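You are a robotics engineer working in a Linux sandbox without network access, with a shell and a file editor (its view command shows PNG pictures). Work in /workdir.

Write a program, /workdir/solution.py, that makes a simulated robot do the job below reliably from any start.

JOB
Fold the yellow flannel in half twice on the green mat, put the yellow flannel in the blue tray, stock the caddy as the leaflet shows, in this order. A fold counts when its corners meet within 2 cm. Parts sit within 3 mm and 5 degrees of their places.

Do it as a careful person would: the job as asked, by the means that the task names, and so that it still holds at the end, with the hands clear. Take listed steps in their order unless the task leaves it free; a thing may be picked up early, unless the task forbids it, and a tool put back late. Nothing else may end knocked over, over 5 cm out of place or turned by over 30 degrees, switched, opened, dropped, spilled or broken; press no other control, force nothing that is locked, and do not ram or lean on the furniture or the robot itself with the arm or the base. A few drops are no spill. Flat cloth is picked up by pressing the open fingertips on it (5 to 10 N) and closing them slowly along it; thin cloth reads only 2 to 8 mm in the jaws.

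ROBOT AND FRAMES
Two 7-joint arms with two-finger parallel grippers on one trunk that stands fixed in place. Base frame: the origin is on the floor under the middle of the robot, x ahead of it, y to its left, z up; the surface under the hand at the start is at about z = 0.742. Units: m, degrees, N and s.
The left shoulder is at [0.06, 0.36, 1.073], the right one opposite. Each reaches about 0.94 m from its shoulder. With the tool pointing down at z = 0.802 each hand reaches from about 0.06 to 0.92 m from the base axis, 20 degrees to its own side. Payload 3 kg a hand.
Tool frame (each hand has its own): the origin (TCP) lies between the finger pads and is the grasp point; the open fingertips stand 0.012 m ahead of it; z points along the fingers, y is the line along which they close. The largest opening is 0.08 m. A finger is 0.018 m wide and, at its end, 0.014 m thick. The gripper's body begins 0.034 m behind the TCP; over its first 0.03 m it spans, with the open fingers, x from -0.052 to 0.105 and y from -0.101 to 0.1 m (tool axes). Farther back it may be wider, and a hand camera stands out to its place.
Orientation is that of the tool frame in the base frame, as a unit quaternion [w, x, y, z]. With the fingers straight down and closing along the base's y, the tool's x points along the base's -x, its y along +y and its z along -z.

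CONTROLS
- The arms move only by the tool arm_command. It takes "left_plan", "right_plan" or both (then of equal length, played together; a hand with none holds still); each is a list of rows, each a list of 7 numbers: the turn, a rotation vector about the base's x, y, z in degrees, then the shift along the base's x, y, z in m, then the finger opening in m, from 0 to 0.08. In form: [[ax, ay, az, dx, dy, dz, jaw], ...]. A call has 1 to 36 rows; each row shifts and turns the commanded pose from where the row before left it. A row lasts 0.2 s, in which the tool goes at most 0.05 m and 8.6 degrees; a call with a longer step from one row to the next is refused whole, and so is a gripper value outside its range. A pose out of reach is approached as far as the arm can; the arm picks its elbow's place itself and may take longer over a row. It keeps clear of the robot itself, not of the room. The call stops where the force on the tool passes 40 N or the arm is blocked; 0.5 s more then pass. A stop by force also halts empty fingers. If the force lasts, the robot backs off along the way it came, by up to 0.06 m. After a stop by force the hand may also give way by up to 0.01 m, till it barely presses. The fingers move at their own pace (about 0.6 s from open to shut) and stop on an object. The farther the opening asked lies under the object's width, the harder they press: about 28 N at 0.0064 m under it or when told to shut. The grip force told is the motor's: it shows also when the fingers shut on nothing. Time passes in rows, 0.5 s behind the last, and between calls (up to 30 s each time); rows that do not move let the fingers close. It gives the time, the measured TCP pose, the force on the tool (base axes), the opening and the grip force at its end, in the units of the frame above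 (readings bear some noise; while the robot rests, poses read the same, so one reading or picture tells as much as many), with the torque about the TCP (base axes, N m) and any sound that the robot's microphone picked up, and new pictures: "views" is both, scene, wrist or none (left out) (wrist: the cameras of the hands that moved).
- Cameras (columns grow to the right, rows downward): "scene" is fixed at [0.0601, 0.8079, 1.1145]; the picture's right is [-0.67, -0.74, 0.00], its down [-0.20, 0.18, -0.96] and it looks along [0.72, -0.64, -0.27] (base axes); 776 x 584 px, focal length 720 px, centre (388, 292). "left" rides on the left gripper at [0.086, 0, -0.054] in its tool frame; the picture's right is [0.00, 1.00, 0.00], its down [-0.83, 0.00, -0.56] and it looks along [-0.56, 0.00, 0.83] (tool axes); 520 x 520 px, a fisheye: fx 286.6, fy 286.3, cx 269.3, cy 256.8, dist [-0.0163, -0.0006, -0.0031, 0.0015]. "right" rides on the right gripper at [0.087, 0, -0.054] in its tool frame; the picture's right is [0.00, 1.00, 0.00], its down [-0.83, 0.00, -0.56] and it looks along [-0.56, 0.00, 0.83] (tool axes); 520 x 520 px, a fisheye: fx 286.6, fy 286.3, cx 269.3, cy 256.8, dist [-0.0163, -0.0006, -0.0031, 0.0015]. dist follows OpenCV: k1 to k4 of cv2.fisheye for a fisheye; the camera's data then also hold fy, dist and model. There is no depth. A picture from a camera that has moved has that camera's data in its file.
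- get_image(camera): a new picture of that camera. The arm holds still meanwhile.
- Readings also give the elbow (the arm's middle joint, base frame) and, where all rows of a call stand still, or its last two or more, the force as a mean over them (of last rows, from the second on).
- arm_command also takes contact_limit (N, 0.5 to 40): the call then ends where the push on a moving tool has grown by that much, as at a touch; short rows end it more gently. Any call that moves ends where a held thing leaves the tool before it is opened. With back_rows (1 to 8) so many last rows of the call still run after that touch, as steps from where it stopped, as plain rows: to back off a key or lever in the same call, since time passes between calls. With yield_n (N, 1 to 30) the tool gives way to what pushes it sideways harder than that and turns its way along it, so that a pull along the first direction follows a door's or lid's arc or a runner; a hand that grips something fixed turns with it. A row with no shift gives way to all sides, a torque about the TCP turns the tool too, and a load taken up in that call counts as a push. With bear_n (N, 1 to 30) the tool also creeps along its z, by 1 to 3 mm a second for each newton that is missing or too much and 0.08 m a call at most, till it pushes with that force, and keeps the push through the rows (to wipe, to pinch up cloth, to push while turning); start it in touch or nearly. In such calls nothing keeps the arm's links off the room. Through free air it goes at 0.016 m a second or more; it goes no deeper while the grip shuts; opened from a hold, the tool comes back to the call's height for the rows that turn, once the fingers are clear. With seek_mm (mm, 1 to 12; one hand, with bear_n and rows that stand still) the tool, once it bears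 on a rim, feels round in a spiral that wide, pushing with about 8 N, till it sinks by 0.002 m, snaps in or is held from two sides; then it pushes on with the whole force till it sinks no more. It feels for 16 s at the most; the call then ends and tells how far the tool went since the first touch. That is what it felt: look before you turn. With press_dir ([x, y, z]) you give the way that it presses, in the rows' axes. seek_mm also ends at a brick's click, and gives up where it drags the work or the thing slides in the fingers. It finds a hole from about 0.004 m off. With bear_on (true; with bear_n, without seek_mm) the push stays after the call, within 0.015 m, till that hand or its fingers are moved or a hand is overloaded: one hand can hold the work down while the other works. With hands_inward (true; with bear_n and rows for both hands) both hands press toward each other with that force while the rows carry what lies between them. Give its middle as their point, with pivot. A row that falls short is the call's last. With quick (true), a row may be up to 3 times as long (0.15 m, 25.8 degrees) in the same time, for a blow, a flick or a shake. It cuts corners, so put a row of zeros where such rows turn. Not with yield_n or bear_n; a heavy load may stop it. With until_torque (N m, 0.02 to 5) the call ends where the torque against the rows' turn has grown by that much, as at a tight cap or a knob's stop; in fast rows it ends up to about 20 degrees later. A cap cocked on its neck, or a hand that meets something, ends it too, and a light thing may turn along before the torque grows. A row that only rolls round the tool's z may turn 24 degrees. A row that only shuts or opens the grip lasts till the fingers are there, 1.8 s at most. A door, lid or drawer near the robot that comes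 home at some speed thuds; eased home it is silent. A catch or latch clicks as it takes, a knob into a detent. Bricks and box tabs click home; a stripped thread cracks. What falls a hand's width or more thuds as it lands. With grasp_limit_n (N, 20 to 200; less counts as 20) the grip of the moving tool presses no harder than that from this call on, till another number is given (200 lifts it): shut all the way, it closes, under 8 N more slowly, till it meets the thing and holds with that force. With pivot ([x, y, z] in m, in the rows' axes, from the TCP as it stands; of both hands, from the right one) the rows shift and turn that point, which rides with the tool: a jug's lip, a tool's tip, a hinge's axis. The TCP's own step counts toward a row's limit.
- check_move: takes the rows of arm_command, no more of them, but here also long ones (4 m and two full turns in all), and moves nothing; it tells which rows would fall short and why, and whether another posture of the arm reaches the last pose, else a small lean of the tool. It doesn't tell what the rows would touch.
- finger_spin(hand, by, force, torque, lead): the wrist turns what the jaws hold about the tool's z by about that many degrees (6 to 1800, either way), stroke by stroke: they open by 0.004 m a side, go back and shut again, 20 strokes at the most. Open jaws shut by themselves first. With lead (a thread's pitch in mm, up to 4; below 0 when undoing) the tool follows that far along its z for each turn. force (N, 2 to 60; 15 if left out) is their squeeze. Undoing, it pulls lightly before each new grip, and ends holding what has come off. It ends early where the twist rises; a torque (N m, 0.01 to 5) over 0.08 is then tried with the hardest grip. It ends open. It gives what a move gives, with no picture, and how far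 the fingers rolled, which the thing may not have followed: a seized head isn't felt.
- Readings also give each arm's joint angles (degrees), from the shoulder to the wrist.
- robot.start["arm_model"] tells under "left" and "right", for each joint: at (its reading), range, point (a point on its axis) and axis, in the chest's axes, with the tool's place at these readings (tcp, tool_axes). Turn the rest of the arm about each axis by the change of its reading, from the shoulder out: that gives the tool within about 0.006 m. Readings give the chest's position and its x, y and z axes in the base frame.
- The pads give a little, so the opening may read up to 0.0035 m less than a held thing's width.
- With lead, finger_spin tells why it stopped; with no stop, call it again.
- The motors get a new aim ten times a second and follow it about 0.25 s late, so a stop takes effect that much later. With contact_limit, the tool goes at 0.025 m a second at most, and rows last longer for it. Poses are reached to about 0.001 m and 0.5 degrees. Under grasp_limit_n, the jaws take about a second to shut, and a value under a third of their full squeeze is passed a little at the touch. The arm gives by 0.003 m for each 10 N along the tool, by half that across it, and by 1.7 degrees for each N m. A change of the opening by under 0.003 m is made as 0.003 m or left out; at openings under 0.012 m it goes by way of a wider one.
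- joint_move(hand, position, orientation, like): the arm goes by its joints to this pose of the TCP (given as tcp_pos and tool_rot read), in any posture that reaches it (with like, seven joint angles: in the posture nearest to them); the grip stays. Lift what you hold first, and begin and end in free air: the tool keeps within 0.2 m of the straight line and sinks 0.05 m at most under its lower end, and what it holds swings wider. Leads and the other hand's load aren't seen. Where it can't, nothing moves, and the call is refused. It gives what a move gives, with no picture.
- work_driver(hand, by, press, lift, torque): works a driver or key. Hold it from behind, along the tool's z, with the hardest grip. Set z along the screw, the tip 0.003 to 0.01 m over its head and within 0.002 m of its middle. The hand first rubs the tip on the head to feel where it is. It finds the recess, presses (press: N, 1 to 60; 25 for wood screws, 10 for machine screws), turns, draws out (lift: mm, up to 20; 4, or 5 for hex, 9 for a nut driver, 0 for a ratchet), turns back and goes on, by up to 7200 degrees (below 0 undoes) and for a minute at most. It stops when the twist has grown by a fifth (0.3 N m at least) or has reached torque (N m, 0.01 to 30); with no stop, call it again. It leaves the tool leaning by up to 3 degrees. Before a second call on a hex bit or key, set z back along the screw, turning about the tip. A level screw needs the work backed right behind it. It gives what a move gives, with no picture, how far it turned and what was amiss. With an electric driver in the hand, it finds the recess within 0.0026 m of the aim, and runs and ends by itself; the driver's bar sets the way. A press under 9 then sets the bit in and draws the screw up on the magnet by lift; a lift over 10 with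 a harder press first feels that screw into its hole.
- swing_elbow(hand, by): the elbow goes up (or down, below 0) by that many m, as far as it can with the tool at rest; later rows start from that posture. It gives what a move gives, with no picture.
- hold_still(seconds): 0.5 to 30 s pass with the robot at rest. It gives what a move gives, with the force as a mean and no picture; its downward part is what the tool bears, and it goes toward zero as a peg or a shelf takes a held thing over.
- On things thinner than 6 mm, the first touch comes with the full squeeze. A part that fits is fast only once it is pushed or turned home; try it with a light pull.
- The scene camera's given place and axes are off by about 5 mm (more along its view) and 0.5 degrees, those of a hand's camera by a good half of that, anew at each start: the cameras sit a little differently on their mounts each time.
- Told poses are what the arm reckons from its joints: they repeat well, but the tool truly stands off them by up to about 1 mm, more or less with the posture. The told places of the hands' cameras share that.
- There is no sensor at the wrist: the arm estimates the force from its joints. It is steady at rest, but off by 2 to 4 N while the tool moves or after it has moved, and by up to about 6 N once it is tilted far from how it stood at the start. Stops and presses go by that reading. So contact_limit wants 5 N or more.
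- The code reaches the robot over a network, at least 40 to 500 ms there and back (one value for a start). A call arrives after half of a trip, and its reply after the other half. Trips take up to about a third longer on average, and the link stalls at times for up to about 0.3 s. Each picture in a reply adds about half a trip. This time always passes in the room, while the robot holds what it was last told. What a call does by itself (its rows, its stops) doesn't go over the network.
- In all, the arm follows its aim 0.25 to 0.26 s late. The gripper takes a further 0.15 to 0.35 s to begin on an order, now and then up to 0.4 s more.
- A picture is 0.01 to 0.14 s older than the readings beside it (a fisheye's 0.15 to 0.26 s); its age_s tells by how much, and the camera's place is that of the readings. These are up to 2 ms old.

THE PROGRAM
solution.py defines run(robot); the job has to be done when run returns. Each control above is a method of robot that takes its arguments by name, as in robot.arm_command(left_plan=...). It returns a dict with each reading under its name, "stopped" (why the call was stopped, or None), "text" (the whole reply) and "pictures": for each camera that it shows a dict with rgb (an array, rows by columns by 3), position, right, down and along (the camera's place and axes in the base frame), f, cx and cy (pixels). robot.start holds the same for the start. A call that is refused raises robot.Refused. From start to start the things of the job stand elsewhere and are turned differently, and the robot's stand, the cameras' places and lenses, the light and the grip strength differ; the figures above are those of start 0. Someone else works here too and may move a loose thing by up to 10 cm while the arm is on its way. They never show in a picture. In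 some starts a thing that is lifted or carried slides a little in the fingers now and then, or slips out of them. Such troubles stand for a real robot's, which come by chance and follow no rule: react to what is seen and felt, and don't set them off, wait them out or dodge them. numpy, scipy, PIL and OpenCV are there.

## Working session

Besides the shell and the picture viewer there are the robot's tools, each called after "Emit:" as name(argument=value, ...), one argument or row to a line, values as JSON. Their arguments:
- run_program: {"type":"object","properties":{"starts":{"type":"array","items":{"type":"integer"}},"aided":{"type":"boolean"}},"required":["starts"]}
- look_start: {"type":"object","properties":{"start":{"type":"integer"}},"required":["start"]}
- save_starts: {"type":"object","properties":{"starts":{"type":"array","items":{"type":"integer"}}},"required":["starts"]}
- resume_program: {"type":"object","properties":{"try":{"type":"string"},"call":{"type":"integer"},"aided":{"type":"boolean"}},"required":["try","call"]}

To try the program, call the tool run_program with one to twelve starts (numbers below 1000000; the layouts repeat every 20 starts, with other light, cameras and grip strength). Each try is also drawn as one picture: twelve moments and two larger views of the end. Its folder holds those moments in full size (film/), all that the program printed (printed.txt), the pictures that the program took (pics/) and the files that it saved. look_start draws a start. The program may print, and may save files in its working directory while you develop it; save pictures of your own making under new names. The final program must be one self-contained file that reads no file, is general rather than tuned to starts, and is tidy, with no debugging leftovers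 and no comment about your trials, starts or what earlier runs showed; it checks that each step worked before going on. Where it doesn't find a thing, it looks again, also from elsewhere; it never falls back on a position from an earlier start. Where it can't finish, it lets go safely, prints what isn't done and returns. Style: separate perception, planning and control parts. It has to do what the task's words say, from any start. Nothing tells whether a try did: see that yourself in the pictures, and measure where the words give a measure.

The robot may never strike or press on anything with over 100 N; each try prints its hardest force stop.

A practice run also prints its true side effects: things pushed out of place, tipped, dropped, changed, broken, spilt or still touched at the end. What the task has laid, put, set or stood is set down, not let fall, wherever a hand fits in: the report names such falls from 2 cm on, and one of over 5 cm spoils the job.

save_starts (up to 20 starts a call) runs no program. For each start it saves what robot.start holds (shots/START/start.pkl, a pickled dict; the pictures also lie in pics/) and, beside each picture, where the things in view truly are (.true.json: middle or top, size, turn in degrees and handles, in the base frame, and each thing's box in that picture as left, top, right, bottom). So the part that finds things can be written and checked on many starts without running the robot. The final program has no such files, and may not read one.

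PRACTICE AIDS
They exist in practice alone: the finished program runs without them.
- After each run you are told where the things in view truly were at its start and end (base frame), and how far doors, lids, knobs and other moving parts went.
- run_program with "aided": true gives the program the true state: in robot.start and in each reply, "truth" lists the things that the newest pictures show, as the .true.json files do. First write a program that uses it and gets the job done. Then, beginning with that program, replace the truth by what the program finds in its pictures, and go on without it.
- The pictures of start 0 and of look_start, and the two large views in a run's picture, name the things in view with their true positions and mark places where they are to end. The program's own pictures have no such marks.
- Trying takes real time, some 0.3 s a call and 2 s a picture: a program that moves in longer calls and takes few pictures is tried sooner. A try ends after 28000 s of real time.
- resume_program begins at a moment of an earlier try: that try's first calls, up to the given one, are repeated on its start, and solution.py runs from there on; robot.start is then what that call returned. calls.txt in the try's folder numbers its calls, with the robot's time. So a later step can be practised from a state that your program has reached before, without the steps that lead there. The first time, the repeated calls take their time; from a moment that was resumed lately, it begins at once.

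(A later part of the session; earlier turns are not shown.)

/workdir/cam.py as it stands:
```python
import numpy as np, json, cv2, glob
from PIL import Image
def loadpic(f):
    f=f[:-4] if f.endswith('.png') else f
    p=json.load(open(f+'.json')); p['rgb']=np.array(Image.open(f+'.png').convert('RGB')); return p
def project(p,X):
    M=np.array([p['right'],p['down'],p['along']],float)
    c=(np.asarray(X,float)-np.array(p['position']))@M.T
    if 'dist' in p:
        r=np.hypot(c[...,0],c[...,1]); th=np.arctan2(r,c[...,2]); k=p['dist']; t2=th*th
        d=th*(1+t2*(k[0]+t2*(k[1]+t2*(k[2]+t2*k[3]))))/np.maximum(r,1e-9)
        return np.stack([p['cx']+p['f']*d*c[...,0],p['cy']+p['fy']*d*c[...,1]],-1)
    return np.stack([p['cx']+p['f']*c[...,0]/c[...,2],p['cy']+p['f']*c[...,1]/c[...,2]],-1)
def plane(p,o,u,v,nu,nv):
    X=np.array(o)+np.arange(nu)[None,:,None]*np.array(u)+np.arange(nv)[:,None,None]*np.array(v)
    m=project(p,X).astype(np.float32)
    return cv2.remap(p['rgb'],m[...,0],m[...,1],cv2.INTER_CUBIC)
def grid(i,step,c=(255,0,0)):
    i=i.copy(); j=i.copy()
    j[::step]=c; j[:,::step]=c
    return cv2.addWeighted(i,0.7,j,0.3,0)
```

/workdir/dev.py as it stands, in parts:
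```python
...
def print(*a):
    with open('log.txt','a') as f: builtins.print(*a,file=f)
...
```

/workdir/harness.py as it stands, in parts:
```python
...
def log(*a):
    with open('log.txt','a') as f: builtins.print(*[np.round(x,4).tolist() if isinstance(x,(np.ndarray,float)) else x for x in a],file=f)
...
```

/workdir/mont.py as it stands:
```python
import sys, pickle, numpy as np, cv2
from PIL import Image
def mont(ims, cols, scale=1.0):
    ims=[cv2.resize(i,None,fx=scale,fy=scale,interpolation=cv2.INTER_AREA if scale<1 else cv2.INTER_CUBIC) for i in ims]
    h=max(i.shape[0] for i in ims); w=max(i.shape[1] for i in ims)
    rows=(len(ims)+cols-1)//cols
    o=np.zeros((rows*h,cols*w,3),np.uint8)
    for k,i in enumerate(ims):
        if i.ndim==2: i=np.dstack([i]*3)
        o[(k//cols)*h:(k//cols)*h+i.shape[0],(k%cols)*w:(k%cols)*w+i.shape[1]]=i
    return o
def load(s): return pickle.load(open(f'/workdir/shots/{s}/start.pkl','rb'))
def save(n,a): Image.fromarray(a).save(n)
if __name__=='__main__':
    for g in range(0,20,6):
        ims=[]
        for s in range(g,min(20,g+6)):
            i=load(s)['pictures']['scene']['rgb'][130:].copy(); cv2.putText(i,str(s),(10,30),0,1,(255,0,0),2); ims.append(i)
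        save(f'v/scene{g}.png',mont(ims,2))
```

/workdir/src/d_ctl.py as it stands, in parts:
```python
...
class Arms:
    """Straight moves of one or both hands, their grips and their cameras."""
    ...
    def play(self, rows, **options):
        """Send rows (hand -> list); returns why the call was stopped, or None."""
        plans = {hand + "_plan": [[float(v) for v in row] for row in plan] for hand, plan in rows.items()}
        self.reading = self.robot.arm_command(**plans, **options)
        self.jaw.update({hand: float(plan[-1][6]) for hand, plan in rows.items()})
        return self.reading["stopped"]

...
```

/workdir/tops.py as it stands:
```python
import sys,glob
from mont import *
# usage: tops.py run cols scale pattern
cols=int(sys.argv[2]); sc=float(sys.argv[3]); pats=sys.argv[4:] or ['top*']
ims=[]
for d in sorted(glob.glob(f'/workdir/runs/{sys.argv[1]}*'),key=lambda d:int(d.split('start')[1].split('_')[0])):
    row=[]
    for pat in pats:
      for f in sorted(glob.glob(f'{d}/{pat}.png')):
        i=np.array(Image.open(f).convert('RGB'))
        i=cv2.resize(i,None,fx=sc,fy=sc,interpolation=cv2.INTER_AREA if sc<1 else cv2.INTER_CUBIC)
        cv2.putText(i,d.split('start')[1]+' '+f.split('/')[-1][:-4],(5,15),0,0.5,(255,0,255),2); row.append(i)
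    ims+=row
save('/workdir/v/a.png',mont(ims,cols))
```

Emit:
run_program(
  starts=[1,2,4,6,9,10,16,19],
  aided=true,
)

```text
start 1: the program ran to its end; ended at 125 s after 49 calls; force stops 0; side effects: pk cloth is still touched; picture: runs/009_start1/film.png
truly, at the start (base frame, m): yellow flannel middle [0.737, -0.068, 0.761], its own corners [[0.763, 0.04, 0.743], [0.795, -0.071, 0.743], [0.637, -0.129, 0.745], [0.743, -0.106, 0.778]], 22% lying open; green mat top [0.758, -0.07, 0.742], turned -90.0 degrees; tray top [0.728, -0.41, 0.744], turned -90.0 degrees; polishing caddy middle [0.856, 0.32, 0.756], turned -123.0 degrees; polish bottle middle [0.579, 0.296, 0.783], turned -93.0 degrees; large felt bob middle [0.609, 0.374, 0.771], turned 51.0 degrees; small felt bob middle [0.713, 0.341, 0.773], turned -143.0 degrees; compound bar middle [0.681, 0.428, 0.767], turned -44.0 degrees; compound bar middle [0.585, 0.437, 0.767], turned -4.0 degrees; compound bar middle [0.612, 0.193, 0.767], turned -172.0 degrees; blue tray middle [0.728, -0.41, 0.755], turned -90.0 degrees
truly, at the end (base frame, m): yellow flannel middle [0.707, -0.256, 0.776], its own corners [[0.689, -0.058, 0.743], [0.691, -0.21, 0.744], [0.67, -0.396, 0.823], [0.692, -0.252, 0.744]], 31% lying open; green mat top [0.758, -0.07, 0.742], turned -90.0 degrees; tray top [0.728, -0.41, 0.744], turned -90.0 degrees; polishing caddy middle [0.856, 0.32, 0.756], turned -123.0 degrees; polish bottle middle [0.579, 0.296, 0.783], turned -93.0 degrees; large felt bob middle [0.609, 0.374, 0.771], turned 51.0 degrees; small felt bob middle [0.713, 0.341, 0.773], turned -143.0 degrees; compound bar middle [0.681, 0.428, 0.767], turned -44.0 degrees; compound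 bar middle [0.585, 0.437, 0.767], turned -4.0 degrees; compound bar middle [0.612, 0.193, 0.767], turned -172.0 degrees; blue tray middle [0.728, -0.41, 0.755], turned -90.0 degrees
EXC Trouble('the left hand gets no hold of the flannel') at call 49

start 2: the program ran to its end; ended at 116 s after 50 calls; force stops 0; side effects: none; picture: runs/009_start2/film.png
truly, at the start (base frame, m): yellow flannel middle [0.753, -0.175, 0.76], its own corners [[0.768, -0.07, 0.743], [0.799, -0.175, 0.743], [0.661, -0.215, 0.743], [0.739, -0.171, 0.786]], 22% lying open; green mat top [0.758, -0.12, 0.742], turned -90.0 degrees; tray top [0.728, -0.46, 0.744], turned -90.0 degrees; polishing caddy middle [0.839, 0.196, 0.756], turned 87.0 degrees; polish bottle middle [0.731, 0.328, 0.783], turned -99.0 degrees; large felt bob middle [0.713, 0.167, 0.771], turned 60.0 degrees; small felt bob middle [0.732, 0.258, 0.773], turned -14.0 degrees; compound bar middle [0.579, 0.157, 0.767], turned 73.0 degrees; compound bar middle [0.674, 0.448, 0.767], turned 170.0 degrees; compound bar middle [0.624, 0.242, 0.767], turned 163.0 degrees; blue tray middle [0.728, -0.46, 0.755], turned -90.0 degrees
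truly, at the end (base frame, m): yellow flannel middle [0.807, -0.128, 0.753], its own corners [[0.815, -0.009, 0.748], [0.83, -0.029, 0.751], [0.672, -0.198, 0.746], [0.819, -0.276, 0.743]], 38% lying open; green mat top [0.758, -0.12, 0.742], turned -90.0 degrees; tray top [0.728, -0.46, 0.744], turned -90.0 degrees; polishing caddy middle [0.839, 0.196, 0.756], turned 87.0 degrees; polish bottle middle [0.731, 0.328, 0.783], turned -99.0 degrees; large felt bob middle [0.713, 0.167, 0.771], turned 60.0 degrees; small felt bob middle [0.732, 0.258, 0.773], turned -14.0 degrees; compound bar middle [0.579, 0.157, 0.767], turned 73.0 degrees; compound bar middle [0.674, 0.448, 0.767], turned 170.0 degrees; compound bar middle [0.624, 0.242, 0.767], turned 163.0 degrees; blue tray middle [0.728, -0.46, 0.755], turned -90.0 degrees
edges 0 0.47

start 4: the program ran to its end; ended at 118 s after 57 calls; force stops 0; side effects: none; picture: runs/009_start4/film.png
truly, at the start (base frame, m): yellow flannel middle [0.732, -0.138, 0.761], its own corners [[0.688, -0.034, 0.743], [0.77, -0.1, 0.743], [0.679, -0.243, 0.743], [0.811, -0.171, 0.743]], 21% lying open; green mat top [0.758, -0.07, 0.742], turned -90.0 degrees; tray top [0.728, -0.41, 0.744], turned -90.0 degrees; polishing caddy middle [0.858, 0.25, 0.756], turned 39.0 degrees; polish bottle middle [0.585, 0.264, 0.783], turned 79.0 degrees; large felt bob middle [0.681, 0.235, 0.771], turned 175.0 degrees; small felt bob middle [0.818, 0.395, 0.773], turned 4.0 degrees; compound bar middle [0.696, 0.299, 0.767], turned 85.0 degrees; compound bar middle [0.666, 0.35, 0.767], turned -177.0 degrees; compound bar middle [0.57, 0.191, 0.767], turned 31.0 degrees; blue tray middle [0.728, -0.41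, 0.755], turned -90.0 degrees
truly, at the end (base frame, m): yellow flannel middle [0.811, -0.118, 0.753], its own corners [[0.827, 0.036, 0.743], [0.794, -0.218, 0.754], [0.698, -0.228, 0.743], [0.718, -0.03, 0.755]], 36% lying open; green mat top [0.758, -0.07, 0.742], turned -90.0 degrees; tray top [0.728, -0.41, 0.744], turned -90.0 degrees; polishing caddy middle [0.858, 0.25, 0.756], turned 39.0 degrees; polish bottle middle [0.585, 0.264, 0.783], turned 79.0 degrees; large felt bob middle [0.681, 0.235, 0.771], turned 175.0 degrees; small felt bob middle [0.818, 0.395, 0.773], turned 4.0 degrees; compound bar middle [0.696, 0.299, 0.767], turned 85.0 degrees; compound bar middle [0.666, 0.35, 0.767], turned -177.0 degrees; compound bar middle [0.57, 0.191, 0.767], turned 31.0 degrees; blue tray middle [0.728, -0.41, 0.755], turned -90.0 degrees; leaflet middle [1.113, 0.302, 0.873], turned -89.0 degrees
EXC Trouble('the left hand fell short of [0.832 0.019 0.845]') at call 57

start 6: the program ran to its end; ended at 57 s after 28 calls; force stops 0; side effects: pk cloth is still touched; picture: runs/009_start6/film.png
truly, at the start (base frame, m): yellow flannel middle [0.763, 0.037, 0.759], its own corners [[0.737, 0.154, 0.743], [0.808, 0.077, 0.743], [0.722, -0.068, 0.743], [0.803, 0.034, 0.751]], 21% lying open; green mat top [0.758, 0.08, 0.742], turned -90.0 degrees; tray top [0.728, -0.26, 0.744], turned -90.0 degrees; polishing caddy middle [0.863, 0.469, 0.756], turned -61.0 degrees; polish bottle middle [0.674, 0.347, 0.783], turned -98.0 degrees; large felt bob middle [0.665, 0.49, 0.771], turned 175.0 degrees; small felt bob middle [0.654, 0.575, 0.773], turned -39.0 degrees; compound bar middle [0.667, 0.411, 0.767], turned 46.0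 degrees; compound bar middle [0.576, 0.382, 0.767], turned -2.0 degrees; compound bar middle [0.593, 0.453, 0.767], turned -92.0 degrees
truly, at the end (base frame, m): yellow flannel middle [0.802, 0.048, 0.755], its own corners [[0.806, 0.218, 0.776], [0.644, 0.103, 0.755], [0.731, -0.098, 0.753], [0.875, 0.046, 0.743]], 51% lying open; green mat top [0.758, 0.08, 0.742], turned -90.0 degrees; tray top [0.728, -0.26, 0.744], turned -90.0 degrees; polishing caddy middle [0.863, 0.469, 0.756], turned -61.0 degrees; polish bottle middle [0.674, 0.347, 0.783], turned -98.0 degrees; large felt bob middle [0.665, 0.49, 0.771], turned 175.0 degrees; small felt bob middle [0.654, 0.575, 0.773], turned -39.0 degrees; compound bar middle [0.667, 0.411, 0.767], turned 46.0 degrees; compound bar middle [0.576, 0.382, 0.767], turned -2.0 degrees; compound bar middle [0.593, 0.453, 0.767], turned -92.0 degrees; blue tray middle [0.728, -0.26, 0.755], turned -90.0 degrees; leaflet middle [1.102, 0.418, 0.873], turned -91.0 degrees
EXC Trouble('the right hand fell short of [0.666 0.106 0.769]') at call 28

start 9: the program ran to its end; ended at 117 s after 59 calls; force stops 0; side effects: none; picture: runs/009_start9/film.png
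truly, at the start (base frame, m): yellow flannel middle [0.804, -0.111, 0.761], its own corners [[0.767, -0.013, 0.743], [0.846, -0.083, 0.748], [0.761, -0.23, 0.743], [0.828, -0.108, 0.769]], 22% lying open; green mat top [0.758, -0.12, 0.742], turned -90.0 degrees; tray top [0.728, -0.46, 0.744], turned -90.0 degrees; polishing caddy middle [0.865, 0.307, 0.756], turned 137.0 degrees; polish bottle middle [0.698, 0.15, 0.783], turned -174.0 degrees; large felt bob middle [0.644, 0.367, 0.771], turned -99.0 degrees; small felt bob middle [0.592, 0.27, 0.773], turned -1.0 degrees; compound bar middle [0.631, 0.188, 0.767], turned -30.0 degrees; compound bar middle [0.692, 0.265, 0.767], turned -49.0 degrees; compound bar middle [0.569, 0.176, 0.767], turned -173.0 degrees; blue tray middle [0.728, -0.46, 0.755], turned -90.0 degrees
truly, at the end (base frame, m): yellow flannel middle [0.809, -0.15, 0.753], its own corners [[0.831, -0.007, 0.745], [0.819, -0.267, 0.754], [0.713, -0.245, 0.746], [0.689, -0.057, 0.743]], 39% lying open; green mat top [0.758, -0.12, 0.742], turned -90.0 degrees; tray top [0.728, -0.46, 0.744], turned -90.0 degrees; polishing caddy middle [0.865, 0.307, 0.756], turned 137.0 degrees; polish bottle middle [0.698, 0.15, 0.783], turned -174.0 degrees; large felt bob middle [0.644, 0.367, 0.771], turned -99.0 degrees; small felt bob middle [0.592, 0.27, 0.773], turned -1.0 degrees; compound bar middle [0.631, 0.188, 0.767], turned -30.0 degrees; compound bar middle [0.692, 0.265, 0.767], turned -49.0 degrees; compound bar middle [0.569, 0.176, 0.767], turned -173.0 degrees; blue tray middle [0.728, -0.46, 0.755], turned -90.0 degrees
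edges 0 0.49

start 10: the program ran to its end; ended at 87 s after 41 calls; force stops 0; side effects: none; picture: runs/009_start10/film.png
truly, at the start (base frame, m): yellow flannel middle [0.809, -0.165, 0.759], its own corners [[0.791, -0.049, 0.743], [0.863, -0.125, 0.743], [0.768, -0.283, 0.743], [0.779, -0.192, 0.782]], 26% lying open; green mat top [0.758, -0.12, 0.742], turned -90.0 degrees; tray top [0.728, -0.46, 0.744], turned -90.0 degrees; polishing caddy middle [0.81, 0.317, 0.756], turned 110.0 degrees; polish bottle middle [0.765, 0.164, 0.783], turned -71.0 degrees; large felt bob middle [0.643, 0.415, 0.771], turned 8.0 degrees; small felt bob middle [0.667, 0.209, 0.773], turned 162.0 degrees; compound bar middle [0.565, 0.288, 0.767], turned -24.0 degrees; compound bar middle [0.668, 0.324, 0.767], turned -33.0 degrees; compound bar middle [0.696, 0.155, 0.767], turned -161.0 degrees
truly, at the end (base frame, m): yellow flannel middle [0.786, -0.167, 0.751], its own corners [[0.834, -0.013, 0.743], [0.833, -0.296, 0.747], [0.695, -0.265, 0.743], [0.762, -0.154, 0.745]], 41% lying open; green mat top [0.758, -0.12, 0.742], turned -90.0 degrees; tray top [0.728, -0.46, 0.744], turned -90.0 degrees; polishing caddy middle [0.81, 0.317, 0.756], turned 110.0 degrees; polish bottle middle [0.765, 0.164, 0.783], turned -71.0 degrees; large felt bob middle [0.643, 0.415, 0.771], turned 8.0 degrees; small felt bob middle [0.667, 0.209, 0.773], turned 162.0 degrees; compound bar middle [0.565, 0.288, 0.767], turned -24.0 degrees; compound bar middle [0.668, 0.324, 0.767], turned -33.0 degrees; compound bar middle [0.696, 0.155, 0.767], turned -161.0 degrees; blue tray middle [0.728, -0.46, 0.755], turned -90.0 degrees
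edges 0 0.49

start 16: the program ran to its end; ended at 119 s after 59 calls; force stops 0; side effects: none; picture: runs/009_start16/film.png
truly, at the start (base frame, m): yellow flannel middle [0.71, -0.179, 0.763], its own corners [[0.667, -0.08, 0.743], [0.755, -0.17, 0.743], [0.656, -0.277, 0.743], [0.766, -0.172, 0.773]], 20% lying open; green mat top [0.758, -0.12, 0.742], turned -90.0 degrees; tray top [0.728, -0.46, 0.744], turned -90.0 degrees; polishing caddy middle [0.844, 0.282, 0.756], turned -105.0 degrees; polish bottle middle [0.718, 0.316, 0.783], turned -35.0 degrees; large felt bob middle [0.679, 0.244, 0.771], turned -51.0 degrees; small felt bob middle [0.682, 0.125, 0.773], turned 137.0 degrees; compound bar middle [0.593, 0.26, 0.767], turned -9.0 degrees; compound bar middle [0.585, 0.2, 0.767], turned 28.0 degrees; compound bar middle [0.796, 0.129, 0.767], turned -141.0 degrees; blue tray middle [0.728, -0.46, 0.755], turned -90.0 degrees
truly, at the end (base frame, m): yellow flannel middle [0.772, -0.151, 0.747], its own corners [[0.801, -0.011, 0.745], [0.823, -0.268, 0.753], [0.68, -0.304, 0.743], [0.651, -0.031, 0.743]], 64% lying open; green mat top [0.758, -0.12, 0.742], turned -90.0 degrees; tray top [0.728, -0.46, 0.744], turned -90.0 degrees; polishing caddy middle [0.844, 0.282, 0.756], turned -105.0 degrees; polish bottle middle [0.718, 0.316, 0.783], turned -35.0 degrees; large felt bob middle [0.679, 0.244, 0.771], turned -51.0 degrees; small felt bob middle [0.682, 0.125, 0.773], turned 137.0 degrees; compound bar middle [0.593, 0.26, 0.767], turned -9.0 degrees; compound bar middle [0.585, 0.2, 0.767], turned 28.0 degrees; compound bar middle [0.796, 0.129, 0.767], turned -141.0 degrees; blue tray middle [0.728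, -0.46, 0.755], turned -90.0 degrees
edges 0 0.73

start 19: the program ran to its end; ended at 106 s after 48 calls; force stops 0; side effects: none; picture: runs/009_start19/film.png
truly, at the start (base frame, m): yellow flannel middle [0.696, -0.054, 0.76], its own corners [[0.681, 0.059, 0.743], [0.749, -0.022, 0.743], [0.645, -0.166, 0.743], [0.757, -0.097, 0.743]], 23% lying open; green mat top [0.758, -0.02, 0.742], turned -90.0 degrees; tray top [0.728, -0.36, 0.744], turned -90.0 degrees; polishing caddy middle [0.844, 0.327, 0.756], turned 152.0 degrees; polish bottle middle [0.639, 0.407, 0.783], turned 95.0 degrees; large felt bob middle [0.644, 0.481, 0.771], turned -89.0 degrees; small felt bob middle [0.582, 0.281, 0.773], turned 49.0 degrees; compound bar middle [0.712, 0.517, 0.767], turned -15.0 degrees; compound bar middle [0.768, 0.477, 0.767], turned -71.0 degrees; compound bar middle [0.676, 0.274, 0.767], turned 86.0 degrees
truly, at the end (base frame, m): yellow flannel middle [0.813, -0.053, 0.747], its own corners [[0.837, 0.076, 0.744], [0.841, -0.188, 0.745], [0.71, -0.217, 0.743], [0.663, 0.076, 0.743]], 67% lying open; green mat top [0.758, -0.02, 0.742], turned -90.0 degrees; tray top [0.728, -0.36, 0.744], turned -90.0 degrees; polishing caddy middle [0.844, 0.327, 0.756], turned 152.0 degrees; polish bottle middle [0.639, 0.407, 0.783], turned 95.0 degrees; large felt bob middle [0.644, 0.481, 0.771], turned -89.0 degrees; small felt bob middle [0.582, 0.281, 0.773], turned 49.0 degrees; compound bar middle [0.712, 0.517, 0.767], turned -15.0 degrees; compound bar middle [0.768, 0.477, 0.767], turned -71.0 degrees; compound bar middle [0.676, 0.274, 0.767], turned 86.0 degrees; blue tray middle [0.728, -0.36, 0.755], turned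 -90.0 degrees; leaflet middle [1.106, 0.332, 0.873], turned -85.0 degrees
EXC Trouble('the left hand fell short of [0.836 0.069 0.845]') at call 48
```

```bash
cd /workdir; python3 tops.py 009 8 0.42; python3 -c "
from PIL import Image; print(Image.open('v/a.png').size)"; cat runs/009_start1/log.txt | cut -c1-260
```

```text
(1880, 1010)
[1] locate_mat>move t=1.7 r=2   l:[0.4794, 0.3602, 1.0299] F[0.9, -1.2, -0.8] w0.0799 g0.1 r:[0.6205, -0.08, 1.0606] F[1.2, -1.4, 2.5] w0.0799 g0.0
[2] locate_mat>look t= r=3 {'camera': 'right'}  [[0.763, 0.04, 0.743], [0.795, -0.071, 0.743], [0.637, -0.129, 0.745], [0.743, -0.106, 0.778]] 0.22
mat [0.7574, -0.0735] [0.4056, 0.4137] -0.4276
[3] open_out>move t=4.1 r=2   l:[0.5254, 0.2607, 1.0022] F[0.2, -0.7, -0.4] w0.0799 g0.0
[4] open_out>take>move t=5.7 r=2   r:[0.6853, -0.098, 1.0027] F[-0.2, -1.1, 1.7] w0.0799 g0.0
[5] take>see>look t= r=5 {'camera': 'right'}  [[0.763, 0.04, 0.743], [0.795, -0.071, 0.743], [0.637, -0.129, 0.745], [0.743, -0.106, 0.778]] 0.22
[6] take>pinch>move t=9.9 r=8   r:[0.6626, -0.1499, 0.7753] F[0.6, 0.2, 1.0] w0.0296 g0.1
[7] take>pinch>move t=11.1 r=8   r:[0.6627, -0.1503, 0.7663] F[0.1, -1.0, 1.0] w0.0296 g0.0
[8] open_out>take>pinch t=13.6 r=18 {'bear_n': 9.0, 'press_dir': [0, 0, -1]}  r:[0.6632, -0.1504, 0.7567] F[-2.2, -2.0, 9.5] w0.0296 g0.0
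[9] open_out>take>pinch t=22.2 r=63   r:[0.6629, -0.1511, 0.7575] F[2.2, -1.3, 5.0] w0.0026 g31.0
[10] open_out>take>pinch t=23.7 r=12   r:[0.6621, -0.1508, 0.765] F[0.0, -0.6, 0.2] w0.0026 g31.1
[11] open_out>trail_out>move t=27.4 r=45   r:[0.6846, 0.0016, 1.2115] F[0.1, -1.5, 3.4] w0.0026 g31.4
[12] open_out>trail_out>wait t=29.2 r=10 {'seconds': 0.8} 
[13] open_out>trail_out>move t=34.3 r=42   r:[0.6845, -0.408, 0.8618] F[0.8, -0.3, 1.1] w0.0026 g31.3
[14] open_out>take>move t=37.3 r=21   l:[0.7253, -0.0586, 0.9618] F[0.7, -0.5, -0.3] w0.0799 g0.0
[15] take>see>look t= r=4 {'camera': 'left'}  [[0.687, -0.062, 0.743], [0.691, -0.21, 0.744], [0.668, -0.394, 0.825], [0.692, -0.252, 0.744]] 0.3
[16] take>pinch>move t=40.8 r=21   l:[0.6832, -0.0924, 0.7718] F[0.9, 1.0, -0.8] w0.0296 g0.0
[17] take>pinch>move t=42.0 r=9   l:[0.6833, -0.0921, 0.761] F[-0.5, -0.3, -1.3] w0.0296 g0.0
[18] open_out>take>pinch t=44.5 r=16 {'bear_n': 9.0, 'press_dir': [0, 0, -1]}  l:[0.684, -0.0924, 0.7564] F[-1.7, 1.2, 9.0] w0.0292 g0.0
[19] open_out>take>pinch t=53.1 r=61   l:[0.6838, -0.0936, 0.7567] F[0.8, -1.9, 3.8] w0.0 g16.0
[20] open_out>take>pinch t=54.5 r=13   l:[0.6832, -0.0918, 0.7617] F[-0.1, 0.2, -2.0] w0.0 g16.2
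[21] take>let_go>grip t=56.2 r=13   l:[0.6832, -0.092, 0.7618] F[-0.1, 0.3, -2.1] w0.03 g0.0
[22] take>let_go>move t=57.9 r=11   l:[0.6832, -0.0927, 0.8324] F[1.0, 0.1, -0.5] w0.03 g0.0
[23] open_out>take>move t=59.7 r=11   l:[0.7246, -0.0576, 0.9616] F[0.5, -1.6, -1.2] w0.0795 g0.1
[24] take>see>look t= r=7 {'camera': 'left'}  [[0.689, -0.061, 0.743], [0.691, -0.21, 0.744], [0.668, -0.394, 0.825], [0.692, -0.252, 0.744]] 0.3
[25] take>pinch>move t=63.2 r=19   l:[0.6893, -0.0954, 0.7714] F[0.0, -0.7, -0.6] w0.0355 g0.0
[26] take>pinch>move t=64.4 r=9   l:[0.6895, -0.0951, 0.7614] F[1.2, -1.5, -1.1] w0.0355 g0.0
[27] open_out>take>pinch t=66.9 r=16 {'bear_n': 10.0, 'press_dir': [0, 0, -1]}  l:[0.6908, -0.0961, 0.7567] F[-1.8, 4.2, 11.1] w0.0352 g0.0
[28] open_out>take>pinch t=75.7 r=74   l:[0.6901, -0.0965, 0.7567] F[2.5, -2.6, 2.2] w0.0 g12.8
[29] open_out>take>pinch t=77.1 r=11   l:[0.6895, -0.0945, 0.7619] F[1.0, 0.8, -1.4] w0.0 g12.8
[30] take>let_go>grip t=78.7 r=9   l:[0.6894, -0.0947, 0.7619] F[1.2, 0.8, -1.2] w0.03 g0.1
[31] take>let_go>move t=80.3 r=10   l:[0.6888, -0.0948, 0.8317] F[0.6, -0.8, 0.6] w0.03 g0.0
[32] open_out>take>move t=82.3 r=13   l:[0.7248, -0.0584, 0.9622] F[-0.2, 0.8, 0.5] w0.0799 g0.1
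[33] take>see>look t= r=7 {'camera': 'left'}  [[0.69, -0.06, 0.743], [0.691, -0.21, 0.744], [0.669, -0.395, 0.824], [0.692, -0.252, 0.744]] 0.3
[34] take>pinch>move t=85.9 r=18   l:[0.6891, -0.1004, 0.7712] F[-0.6, 0.9, -0.8] w0.0422 g0.0
[35] take>pinch>move t=87.1 r=7   l:[0.6892, -0.1005, 0.7612] F[1.6, -1.0, -1.5] w0.0422 g0.0
[36] open_out>take>pinch t=89.5 r=14 {'bear_n': 10.0, 'press_dir': [0, 0, -1]}  l:[0.6899, -0.1011, 0.7569] F[-1.1, 3.7, 10.1] w0.0414 g0.0
[37] open_out>take>pinch t=98.3 r=50   l:[0.6895, -0.1017, 0.7571] F[2.0, -2.9, 2.1] w0.0 g13.9
[38] open_out>take>pinch t=99.7 r=10   l:[0.6891, -0.1004, 0.7631] F[1.9, 0.0, -0.1] w0.0 g12.9
[39] take>let_go>grip t=101.3 r=9   l:[0.689, -0.1005, 0.763] F[1.9, 0.3, 0.0] w0.03 g0.0
[40] take>let_go>move t=102.9 r=7   l:[0.6892, -0.1005, 0.8321] F[1.7, -0.9, -1.9] w0.03 g0.1
[41] open_out>take>move t=104.8 r=10   l:[0.7242, -0.0581, 0.9631] F[1.0, -0.6, 0.3] w0.0795 g0.0
[42] take>see>look t= r=6 {'camera': 'left'}  [[0.689, -0.06, 0.743], [0.691, -0.21, 0.744], [0.67, -0.396, 0.823], [0.692, -0.252, 0.744]] 0.3
[43] take>pinch>move t=108.3 r=16   l:[0.6889, -0.1064, 0.771] F[0.1, -0.3, 1.5] w0.0477 g0.0
[44] take>pinch>move t=109.7 r=8   l:[0.6897, -0.1052, 0.7603] F[0.8, -0.9, -2.4] w0.0477 g0.1
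[45] open_out>take>pinch t=112.1 r=13 {'bear_n': 10.0, 'press_dir': [0, 0, -1]}  l:[0.6909, -0.1064, 0.7567] F[-3.8, 4.1, 10.9] w0.0474 g0.0
[46] open_out>take>pinch t=120.1 r=39   l:[0.6904, -0.1069, 0.7571] F[3.9, -2.4, 2.4] w0.0007 g1.1
[47] open_out>take>pinch t=121.5 r=7   l:[0.6902, -0.1054, 0.7618] F[-1.0, -1.9, 0.0] w0.0004 g0.1
[48] take>let_go>grip t=123.1 r=6   l:[0.6902, -0.1055, 0.7619] F[-1.0, -1.9, 0.2] w0.0303 g0.1
[49] take>let_go>move t=124.7 r=9   l:[0.6895, -0.1049, 0.8316] F[0.1, 0.2, -0.7] w0.0303 g0.2
Traceback (most recent call last):
  File "/workdir/harness.py", line 54, in run
    try: (f or (lambda m,p:m.run(p)))(m,p)
         ~~~~~~~~~~~~~~~~~~~~~~~~~~~~^^^^^
  File "/workdir/harness.py", line 54, in <lambda>
    try: (f or (lambda m,p:m.run(p)))(m,p)
                           ~~~~~^^^
  File "sol.py", line 607, in run
    flannel = Folder(arms, mat).open_out()
  File "sol.py", line 575, in open_out
    pose = self.take("left", self.hover("left", 0.17, 0.04, 0.22), lambda f: f.farthest([0, 1]), yaws_about(-30, 30),
  File "sol.py", line 550, in take
    raise Trouble(f"the {hand} hand gets no hold of the flannel")
sol.Trouble: the left hand gets no hold of the flannel
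```

View /workdir/v/a.png

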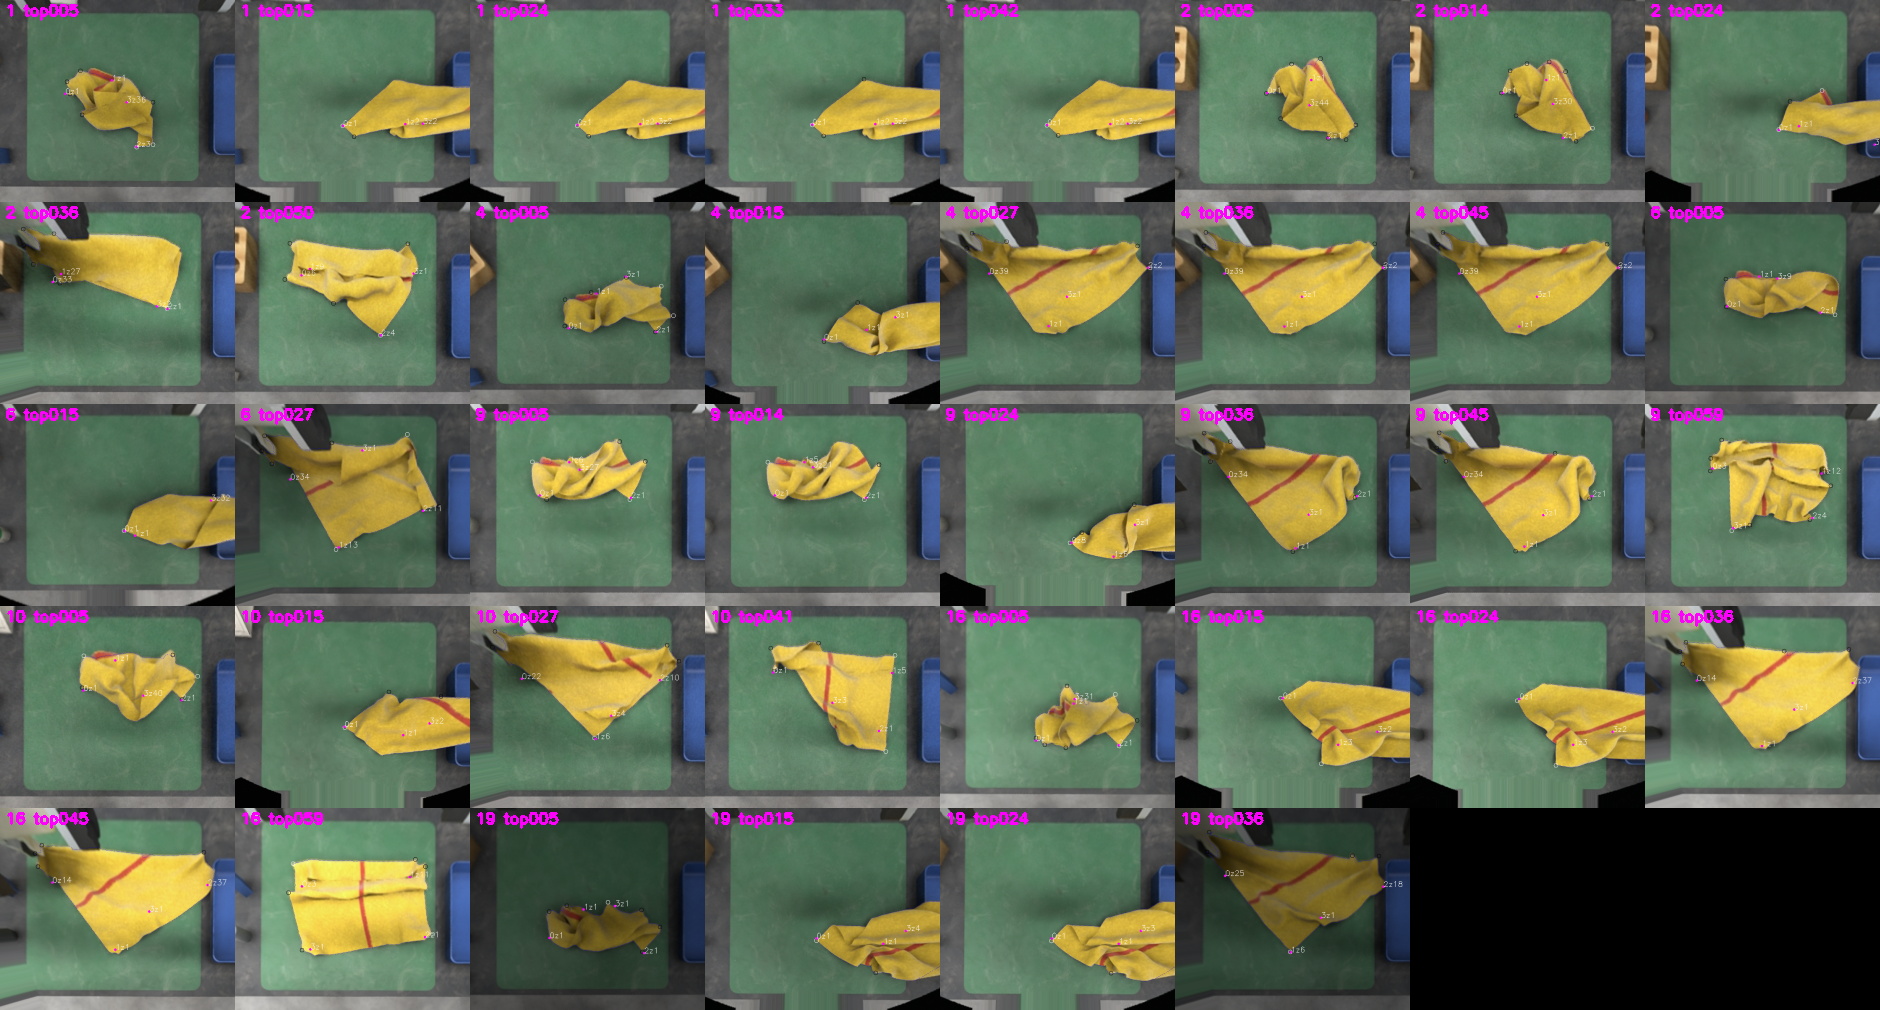

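```bash
cd /workdir; for d in runs/009_*; do echo $d; grep -A2 "bear_n" $d/log.txt | grep -v '^--' | sed -E 's/open_out>take>pinch//; s/r=[0-9]+//; s/, .press_dir.: \[0, 0, -1\]//' | awk '{printf "%s |", $0; if (NR%3==0) print ""}' | sed -E 's/ +/ /g; s/\[0\.[0-9]+, -?0\.[0-9]+, (0\.[0-9]+)\]/z\1/g' | cut -c1-230; done; sed -n 15,22p runs/009_start1/calls.txt | cut -c1-300; cat dev.py | head -80
```

```text
runs/009_start1
[8] t=13.6 {'bear_n': 9.0} r:z0.7567 F[-2.2, -2.0, 9.5] w0.0296 g0.0 |[9] t=22.2 r:z0.7575 F[2.2, -1.3, 5.0] w0.0026 g31.0 |[10] t=23.7 r:z0.765 Fz0.2 w0.0026 g31.1 |
[18] t=44.5 {'bear_n': 9.0} l:z0.7564 F[-1.7, 1.2, 9.0] w0.0292 g0.0 |[19] t=53.1 l:z0.7567 F[0.8, -1.9, 3.8] w0.0 g16.0 |[20] t=54.5 l:z0.7617 F[-0.1, 0.2, -2.0] w0.0 g16.2 |
[27] t=66.9 {'bear_n': 10.0} l:z0.7567 F[-1.8, 4.2, 11.1] w0.0352 g0.0 |[28] t=75.7 l:z0.7567 F[2.5, -2.6, 2.2] w0.0 g12.8 |[29] t=77.1 l:z0.7619 F[1.0, 0.8, -1.4] w0.0 g12.8 |
[36] t=89.5 {'bear_n': 10.0} l:z0.7569 F[-1.1, 3.7, 10.1] w0.0414 g0.0 |[37] t=98.3 l:z0.7571 F[2.0, -2.9, 2.1] w0.0 g13.9 |[38] t=99.7 l:z0.7631 F[1.9, 0.0, -0.1] w0.0 g12.9 |
[45] t=112.1 {'bear_n': 10.0} l:z0.7567 F[-3.8, 4.1, 10.9] w0.0474 g0.0 |[46] t=120.1 l:z0.7571 F[3.9, -2.4, 2.4] w0.0007 g1.1 |[47] t=121.5 l:z0.7618 F[-1.0, -1.9, 0.0] w0.0004 g0.1 |
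runs/009_start10
[8] t=12.3 {'bear_n': 9.0} r:z0.7559 F[-2.0, -1.9, 8.5] w0.0299 g0.8 |[9] t=20.1 r:z0.7571 F[1.1, 0.4, 3.2] w0.0076 g7.7 |[10] t=21.8 r:z0.7638 F[-0.1, 0.8, 0.8] w0.0032 g28.3 |
[18] t=40.2 {'bear_n': 9.0} l:z0.7555 F[-5.6, 3.5, 10.1] w0.0297 g0.0 |[19] t=41.9 STOP stopped in row 2 (left hand): the held thing left the tool; the commanded pose is now the l:z0.756 F[-0.3, -2.2, 0.2] w0.0159 g0.0 |[20] t=43.
[30] t=61.7 {'bear_n': 9.0} r:z0.7555 F[-3.9, -2.1, 10.0] w0.0304 g0.0 |[31] t=70.3 r:z0.7559 F[1.1, -0.4, 2.9] w0.0016 g26.5 |[32] t=71.3 r:z0.7625 F[2.3, 1.4, -0.1] w0.0016 g26.9 |
runs/009_start16
[8] t=13.3 {'bear_n': 9.0} r:z0.7576 F[-2.2, 0.4, 9.1] w0.0304 g0.7 |[9] t=22.6 r:z0.7585 F[-1.4, 1.9, 1.3] w0.0026 g33.7 |[10] t=23.7 r:z0.7657 F[-1.2, 0.1, -0.8] w0.0026 g34.1 |
[18] t=41.7 {'bear_n': 9.0} l:z0.7576 F[-4.9, 3.7, 9.9] w0.0299 g0.1 |[19] t=45.7 l:z0.7578 F[-1.0, -1.3, 4.0] w0.0 g26.7 |[20] t=46.7 l:z0.7633 F[-1.4, 0.3, 0.0] w0.0 g27.1 |
[27] t=56.5 {'bear_n': 10.0} l:z0.7576 F[-3.2, 0.2, 8.1] w0.0359 g0.0 |[28] t=65.0 l:z0.7588 F[-2.3, -0.4, 5.8] w0.0023 g28.0 |[29] t=66.0 l:z0.7628 F[-0.5, -0.2, 1.0] w0.0018 g26.3 |
[39] t=83.5 {'bear_n': 9.0} r:z0.7569 F[0.6, -0.5, 7.2] w0.0294 g0.1 |[40] t=87.7 r:z0.757 F[-1.0, 0.1, -0.1] w0.0 g26.7 |[41] t=88.7 r:z0.7647 F[-0.8, 0.2, -2.5] w0.0 g26.3 |
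[48] t=98.9 {'bear_n': 10.0} r:z0.7564 F[-3.5, -0.3, 10.5] w0.0359 g0.0 |[49] t=100.6 STOP stopped in row 2 (right hand): the held thing left the tool; the commanded pose is now the r:z0.7572 F[-0.2, 1.9, 1.9] w0.0213 g0.0 |[50] t
runs/009_start19
[8] t=11.5 {'bear_n': 9.0} r:z0.758 F[2.6, -4.1, 8.4] w0.03 g0.0 |[9] t=20.2 r:z0.7583 F[3.0, -1.3, 2.0] w0.0072 g2.8 |[10] t=22.0 r:z0.7664 F[2.5, -3.0, 0.5] w0.0028 g23.2 |
[18] t=40.2 {'bear_n': 9.0} l:z0.7563 F[-4.1, 3.9, 9.3] w0.03 g0.4 |[19] t=43.1 STOP stopped in row 4 (left hand): the held thing left the tool; the commanded pose is now the l:z0.7565 F[0.1, 0.4, 1.0] w0.0064 g0.0 |[20] t=44.2 l:
[27] t=54.4 {'bear_n': 10.0} l:z0.7563 F[-5.1, 3.8, 10.1] w0.036 g0.2 |[28] t=62.1 l:z0.7565 F[0.0, -2.4, 1.6] w0.0024 g19.6 |[29] t=63.2 l:z0.7629 F[-0.2, -0.5, -1.4] w0.0024 g19.7 |
[39] t=81.5 {'bear_n': 9.0} r:z0.7554 F[-4.0, -5.8, 9.4] w0.0296 g0.1 |[40] t=90.5 r:z0.7557 F[2.1, -3.2, 2.7] w0.002 g23.7 |[41] t=91.6 r:z0.7622 F[3.4, -3.1, 0.9] w0.002 g24.0 |
runs/009_start2
[8] t=11.6 {'bear_n': 9.0} r:z0.7646 F[-0.3, -4.2, 7.5] w0.0302 g1.2 |[9] t=15.6 r:z0.7641 F[0.7, 0.1, -0.1] w0.0 g20.6 |[10] t=16.8 r:z0.7716 F[-1.3, 0.5, -0.7] w0.0 g20.4 |
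[17] t=27.6 {'bear_n': 10.0} r:z0.7587 F[-2.9, -2.7, 10.6] w0.0361 g0.1 |[18] t=35.7 r:z0.7603 F[0.5, 3.2, 4.2] w0.0068 g5.7 |[19] t=37.5 r:z0.7663 F[-0.3, -0.1, 0.1] w0.0038 g26.3 |
[27] t=56.1 {'bear_n': 9.0} l:z0.7597 F[0.1, 0.0, 7.7] w0.0295 g0.0 |[28] t=65.0 l:z0.7597 F[-0.8, -1.6, 2.5] w0.0034 g26.1 |[29] t=66.1 l:z0.7671 Fz0.6 w0.0032 g26.0 |
[39] t=88.8 {'bear_n': 9.0} r:z0.7567 F[-4.7, 0.3, 9.4] w0.0293 g0.1 |[40] t=97.4 r:z0.7571 F[1.6, -0.2, 1.9] w0.002 g24.2 |[41] t=98.6 r:z0.7633 F[0.2, 0.2, -0.3] w0.002 g24.6 |
runs/009_start4
[8] t=12.5 {'bear_n': 9.0} r:z0.7575 F[-2.4, -0.8, 8.2] w0.0296 g0.1 |[9] t=21.9 r:z0.7586 F[0.5, 1.8, 3.9] w0.0033 g24.3 |[10] t=23.1 r:z0.7658 F[1.3, 0.5, 0.5] w0.0032 g24.0 |
[18] t=42.5 {'bear_n': 9.0} l:z0.7559 F[0.5, -0.3, 8.8] w0.0296 g0.0 |[19] t=47.3 l:z0.7564 F[0.4, -1.6, 3.4] w0.0023 g24.0 |[20] t=48.5 l:z0.7639 F[-0.8, -1.1, 1.7] w0.0022 g24.5 |
[30] t=67.5 {'bear_n': 9.0} r:z0.7559 F[-0.4, 1.9, 7.5] w0.0299 g0.6 |[31] t=71.8 r:z0.7567 F[1.4, -0.9, -0.6] w0.0 g18.3 |[32] t=72.9 r:z0.765 F[0.7, 0.9, -1.5] w0.0 g19.2 |
[39] t=83.5 {'bear_n': 10.0} r:z0.7557 F[-4.0, -0.9, 9.0] w0.0364 g0.4 |[40] t=85.4 STOP stopped in row 2 (right hand): the held thing left the tool; the commanded pose is now the r:z0.756 F[2.1, 0.5, 2.0] w0.0217 g0.0 |[41] t=87.
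[48] t=98.0 {'bear_n': 10.0} r:z0.7558 F[-1.5, 0.1, 9.7] w0.0421 g0.0 |[49] t=102.1 r:z0.756 F[4.5, 0.3, 4.3] w0.0022 g24.6 |[50] t=103.3 r:z0.7639 F[2.3, 0.8, -0.8] w0.0022 g23.0 |
runs/009_start6
[8] t=12.1 {'bear_n': 9.0} r:z0.7568 F[-3.0, -1.0, 9.2] w0.0303 g0.2 |[9] t=15.2 r:z0.7576 F[0.7, 0.7, 2.9] w0.0024 g31.4 |[10] t=16.3 r:z0.7631 F[-0.7, 0.2, -1.3] w0.0024 g31.3 |
[18] t=35.0 {'bear_n': 9.0} l:z0.7563 F[-3.7, 1.0, 8.6] w0.0298 g0.0 |[19] t=39.3 l:z0.7568 F[-0.2, -0.8, 2.0] w0.0024 g33.1 |[20] t=40.4 l:z0.7628 F[-0.2, -0.9, -0.4] w0.0024 g32.6 |
runs/009_start9
[8] t=11.0 {'bear_n': 9.0} r:z0.7555 F[-5.4, -0.6, 9.3] w0.0296 g0.1 |[9] t=15.3 r:z0.7556 F[1.2, 1.2, 2.1] w0.0 g18.0 |[10] t=16.4 r:z0.7615 F[0.7, 0.9, -2.2] w0.0 g18.5 |
[17] t=27.1 {'bear_n': 10.0} r:z0.7569 F[-5.6, -0.1, 11.0] w0.0357 g0.0 |[18] t=34.8 r:z0.7571 F[1.7, -0.8, 5.5] w0.0055 g3.4 |[19] t=36.8 r:z0.7615 F[0.4, 1.0, -0.6] w0.0023 g22.6 |
[27] t=54.7 {'bear_n': 9.0} l:z0.7567 F[-3.3, 3.0, 8.9] w0.0303 g0.0 |[28] t=57.0 STOP stopped in row 3 (left hand): the held thing left the tool; the commanded pose is now the l:z0.757 F[0.5, 1.0, 2.9] w0.0125 g0.1 |[29] t=58.6 l
[39] t=79.6 {'bear_n': 9.0} r:z0.7558 F[-3.7, -1.0, 9.1] w0.0298 g0.3 |[40] t=84.2 r:z0.7564 F[0.9, 0.9, 1.5] w0.0 g17.7 |[41] t=85.3 r:z0.7628 F[0.1, 1.9, -2.8] w0.0 g18.5 |
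[48] t=95.7 {'bear_n': 10.0} r:z0.7559 F[-1.8, 0.3, 9.9] w0.0357 g2.1 |[49] t=99.2 r:z0.7562 F[1.2, 1.2, 1.9] w0.0023 g23.0 |[50] t=100.2 r:z0.7623 F[-0.9, 0.6, 0.0] w0.0023 g23.0 |
15 37.8 s get_image
16 40.8 s arm_command
17 42.0 s arm_command
18 44.5 s arm_command
19 53.1 s arm_command
20 54.5 s arm_command
21 56.2 s arm_command
22 57.9 s arm_command
import numpy as np, time, pickle, os
from scipy.spatial.transform import Rotation as Rot
import builtins
def print(*a):
    with open('log.txt','a') as f: builtins.print(*a,file=f)
say=builtins.print
def quat2R(q): return Rot.from_quat([q[1],q[2],q[3],q[0]])
DOWN=Rot.from_matrix(np.diag([-1.,1,-1]))
def down(yaw=0,tilt=None):
    r=Rot.from_euler('z',yaw,degrees=True)*DOWN
    if tilt is not None: r=Rot.from_rotvec(tilt,degrees=True)*r
    return r
class R:
    def __init__(s,robot):
        s.r=robot; s.last=robot.start; s.n=0
        s.jaw={h:float(robot.start[h+'_gripper_width']) for h in('left','right')}
        for h in s.jaw:
            if robot.start[h+'_gripper_force']>5: s.jaw[h]=0.0
            s.jaw[h]=min(max(s.jaw[h],0),0.08)
    def pos(s,h): return np.array(s.last[h+'_tcp_pos'],float)
    def rot(s,h): return quat2R(s.last[h+'_tool_rot'])
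    def rows(s,h,way,n):
        p,r=s.pos(h),s.rot(h); out=[]
        for (tp,tr,j),k in zip(way,n):
            tp=p if tp is None else np.array(tp,float); tr=r if tr is None else tr
            rv=(tr*r.inv()).as_rotvec(degrees=True)
            j0=s.jaw[h]; j=j0 if j is None else j
            for i in range(k): out.append([*(rv/k),*((tp-p)/k),j])
            s.jaw[h]=j; p,r=tp,tr
        return [[float(v) for v in x] for x in out]
    def count(s,h,way,step,turn):
        p,r=s.pos(h),s.rot(h); n=[]
        for tp,tr,j in way:
            tp=p if tp is None else np.array(tp,float); tr=r if tr is None else tr
            n.append(max(1,int(np.ceil(max(np.linalg.norm(tp-p)/step,np.degrees((tr*r.inv()).magnitude())/turn)))))
            p,r=tp,tr
        return n
    def go(s,left=None,right=None,step=0.045,turn=8,views=None,**kw):
        W={h:(w if isinstance(w,list) else [w]) for h,w in(('left',left),('right',right)) if w is not None}
        n=np.max([s.count(h,w,step,turn) for h,w in W.items()],axis=0)
        P={h:s.rows(h,w,n) for h,w in W.items()}
        N=int(sum(n))
        for a in range(0,N,36):
            k=dict(kw)
            if views and a+36>=N: k['views']=views
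            s.call('arm_command',**{h+'_plan':p[a:a+36] for h,p in P.items()},**k)
            if s.last['stopped']: break
        return s.last
    def call(s,name,**kw):
        t=time.time()
        o=getattr(s.r,name)(**kw); s.n+=1
        if 'left_tcp_pos' in o: s.last=o
        print(f"[{s.n}] {name} t={o.get('clock')} real={time.time()-t:.1f} stop={o.get('stopped')}",
          *[f"{h[0]}:{o[h+'_tcp_pos']} F{o[h+'_ft_force']} w{o[h+'_gripper_width']} g{o[h+'_gripper_force']}" for h in('left','right') if h+'_plan' in kw and h+'_tcp_pos' in o])
        return o
    def img(s,c): return s.call('get_image',camera=c)
def thing(o,name):
    for t in o['truth'] if isinstance(o['truth'],list) else o['truth']['things']:
        if t['name']==name: return t

import cv2
from cam import project, plane
from PIL import Image
SH={'left':np.array([0.06,0.36,1.073]),'right':np.array([0.06,-0.36,1.073])}
ZT=0.742
def stretch(h,p,rot):
    z=rot.as_matrix()[:,2]; d=np.asarray(p)-0.207*z-SH[h]; a=d@z
    return np.hypot(np.linalg.norm(d-a*z)-0.088,a)
def ori(yaw,tilt=0):
    "yaw of the hand; tilt>0 points the fingers toward the hand's forward direction (away from the camera)"
    return Rot.from_euler('z',yaw,degrees=True)*Rot.from_euler('y',-tilt,degrees=True)*DOWN
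def bearing(h,p): d=np.asarray(p)[:2]-SH[h][:2]; return np.degrees(np.arctan2(d[1],d[0]))
def reach(h,p,yaw=None,t0=0,tmax=80,L=0.70):
    yaw=bearing(h,p) if yaw is None else yaw
    for t in range(t0,tmax+1):
        if stretch(h,p,ori(yaw,t))<L: return ori(yaw,t)
    print('UNREACHABLE',h,p,yaw); return ori(yaw,tmax)
def corners(o): return np.array(thing(o,'yellow flannel')['own_corners'])
class X(R):
    def __init__(s,robot):
```

```bash
cd /workdir; cat > solution.py <<'E'
import sys; sys.path.insert(0,'/workdir')
import harness, numpy as np
from harness import log
def f(m,p):
    A=m.Arms(p); h='left'; A.jaw[h]=0.03
    T=lambda: log('   T',A.reading[h+'_torque'],A.reading[h+'_tool_rot'],A.reading.get(h+'_mean force'))
    T()
    A.play({h:[[0]*6+[0.03]]*7},bear_n=9,press_dir=[0,0,-1],views='wrist'); T()
    for g in (0.022,0.014,0.006,0):
        A.play({h:[[0]*6+[g]]},views='wrist'); T()
    A.play({h:[[0]*5+[0.004,0]]*3},views='wrist'); T()
    print(A.reading['text'][:1500])
def run(robot): harness.run(robot,f)
E
```

```text
(no output)
```

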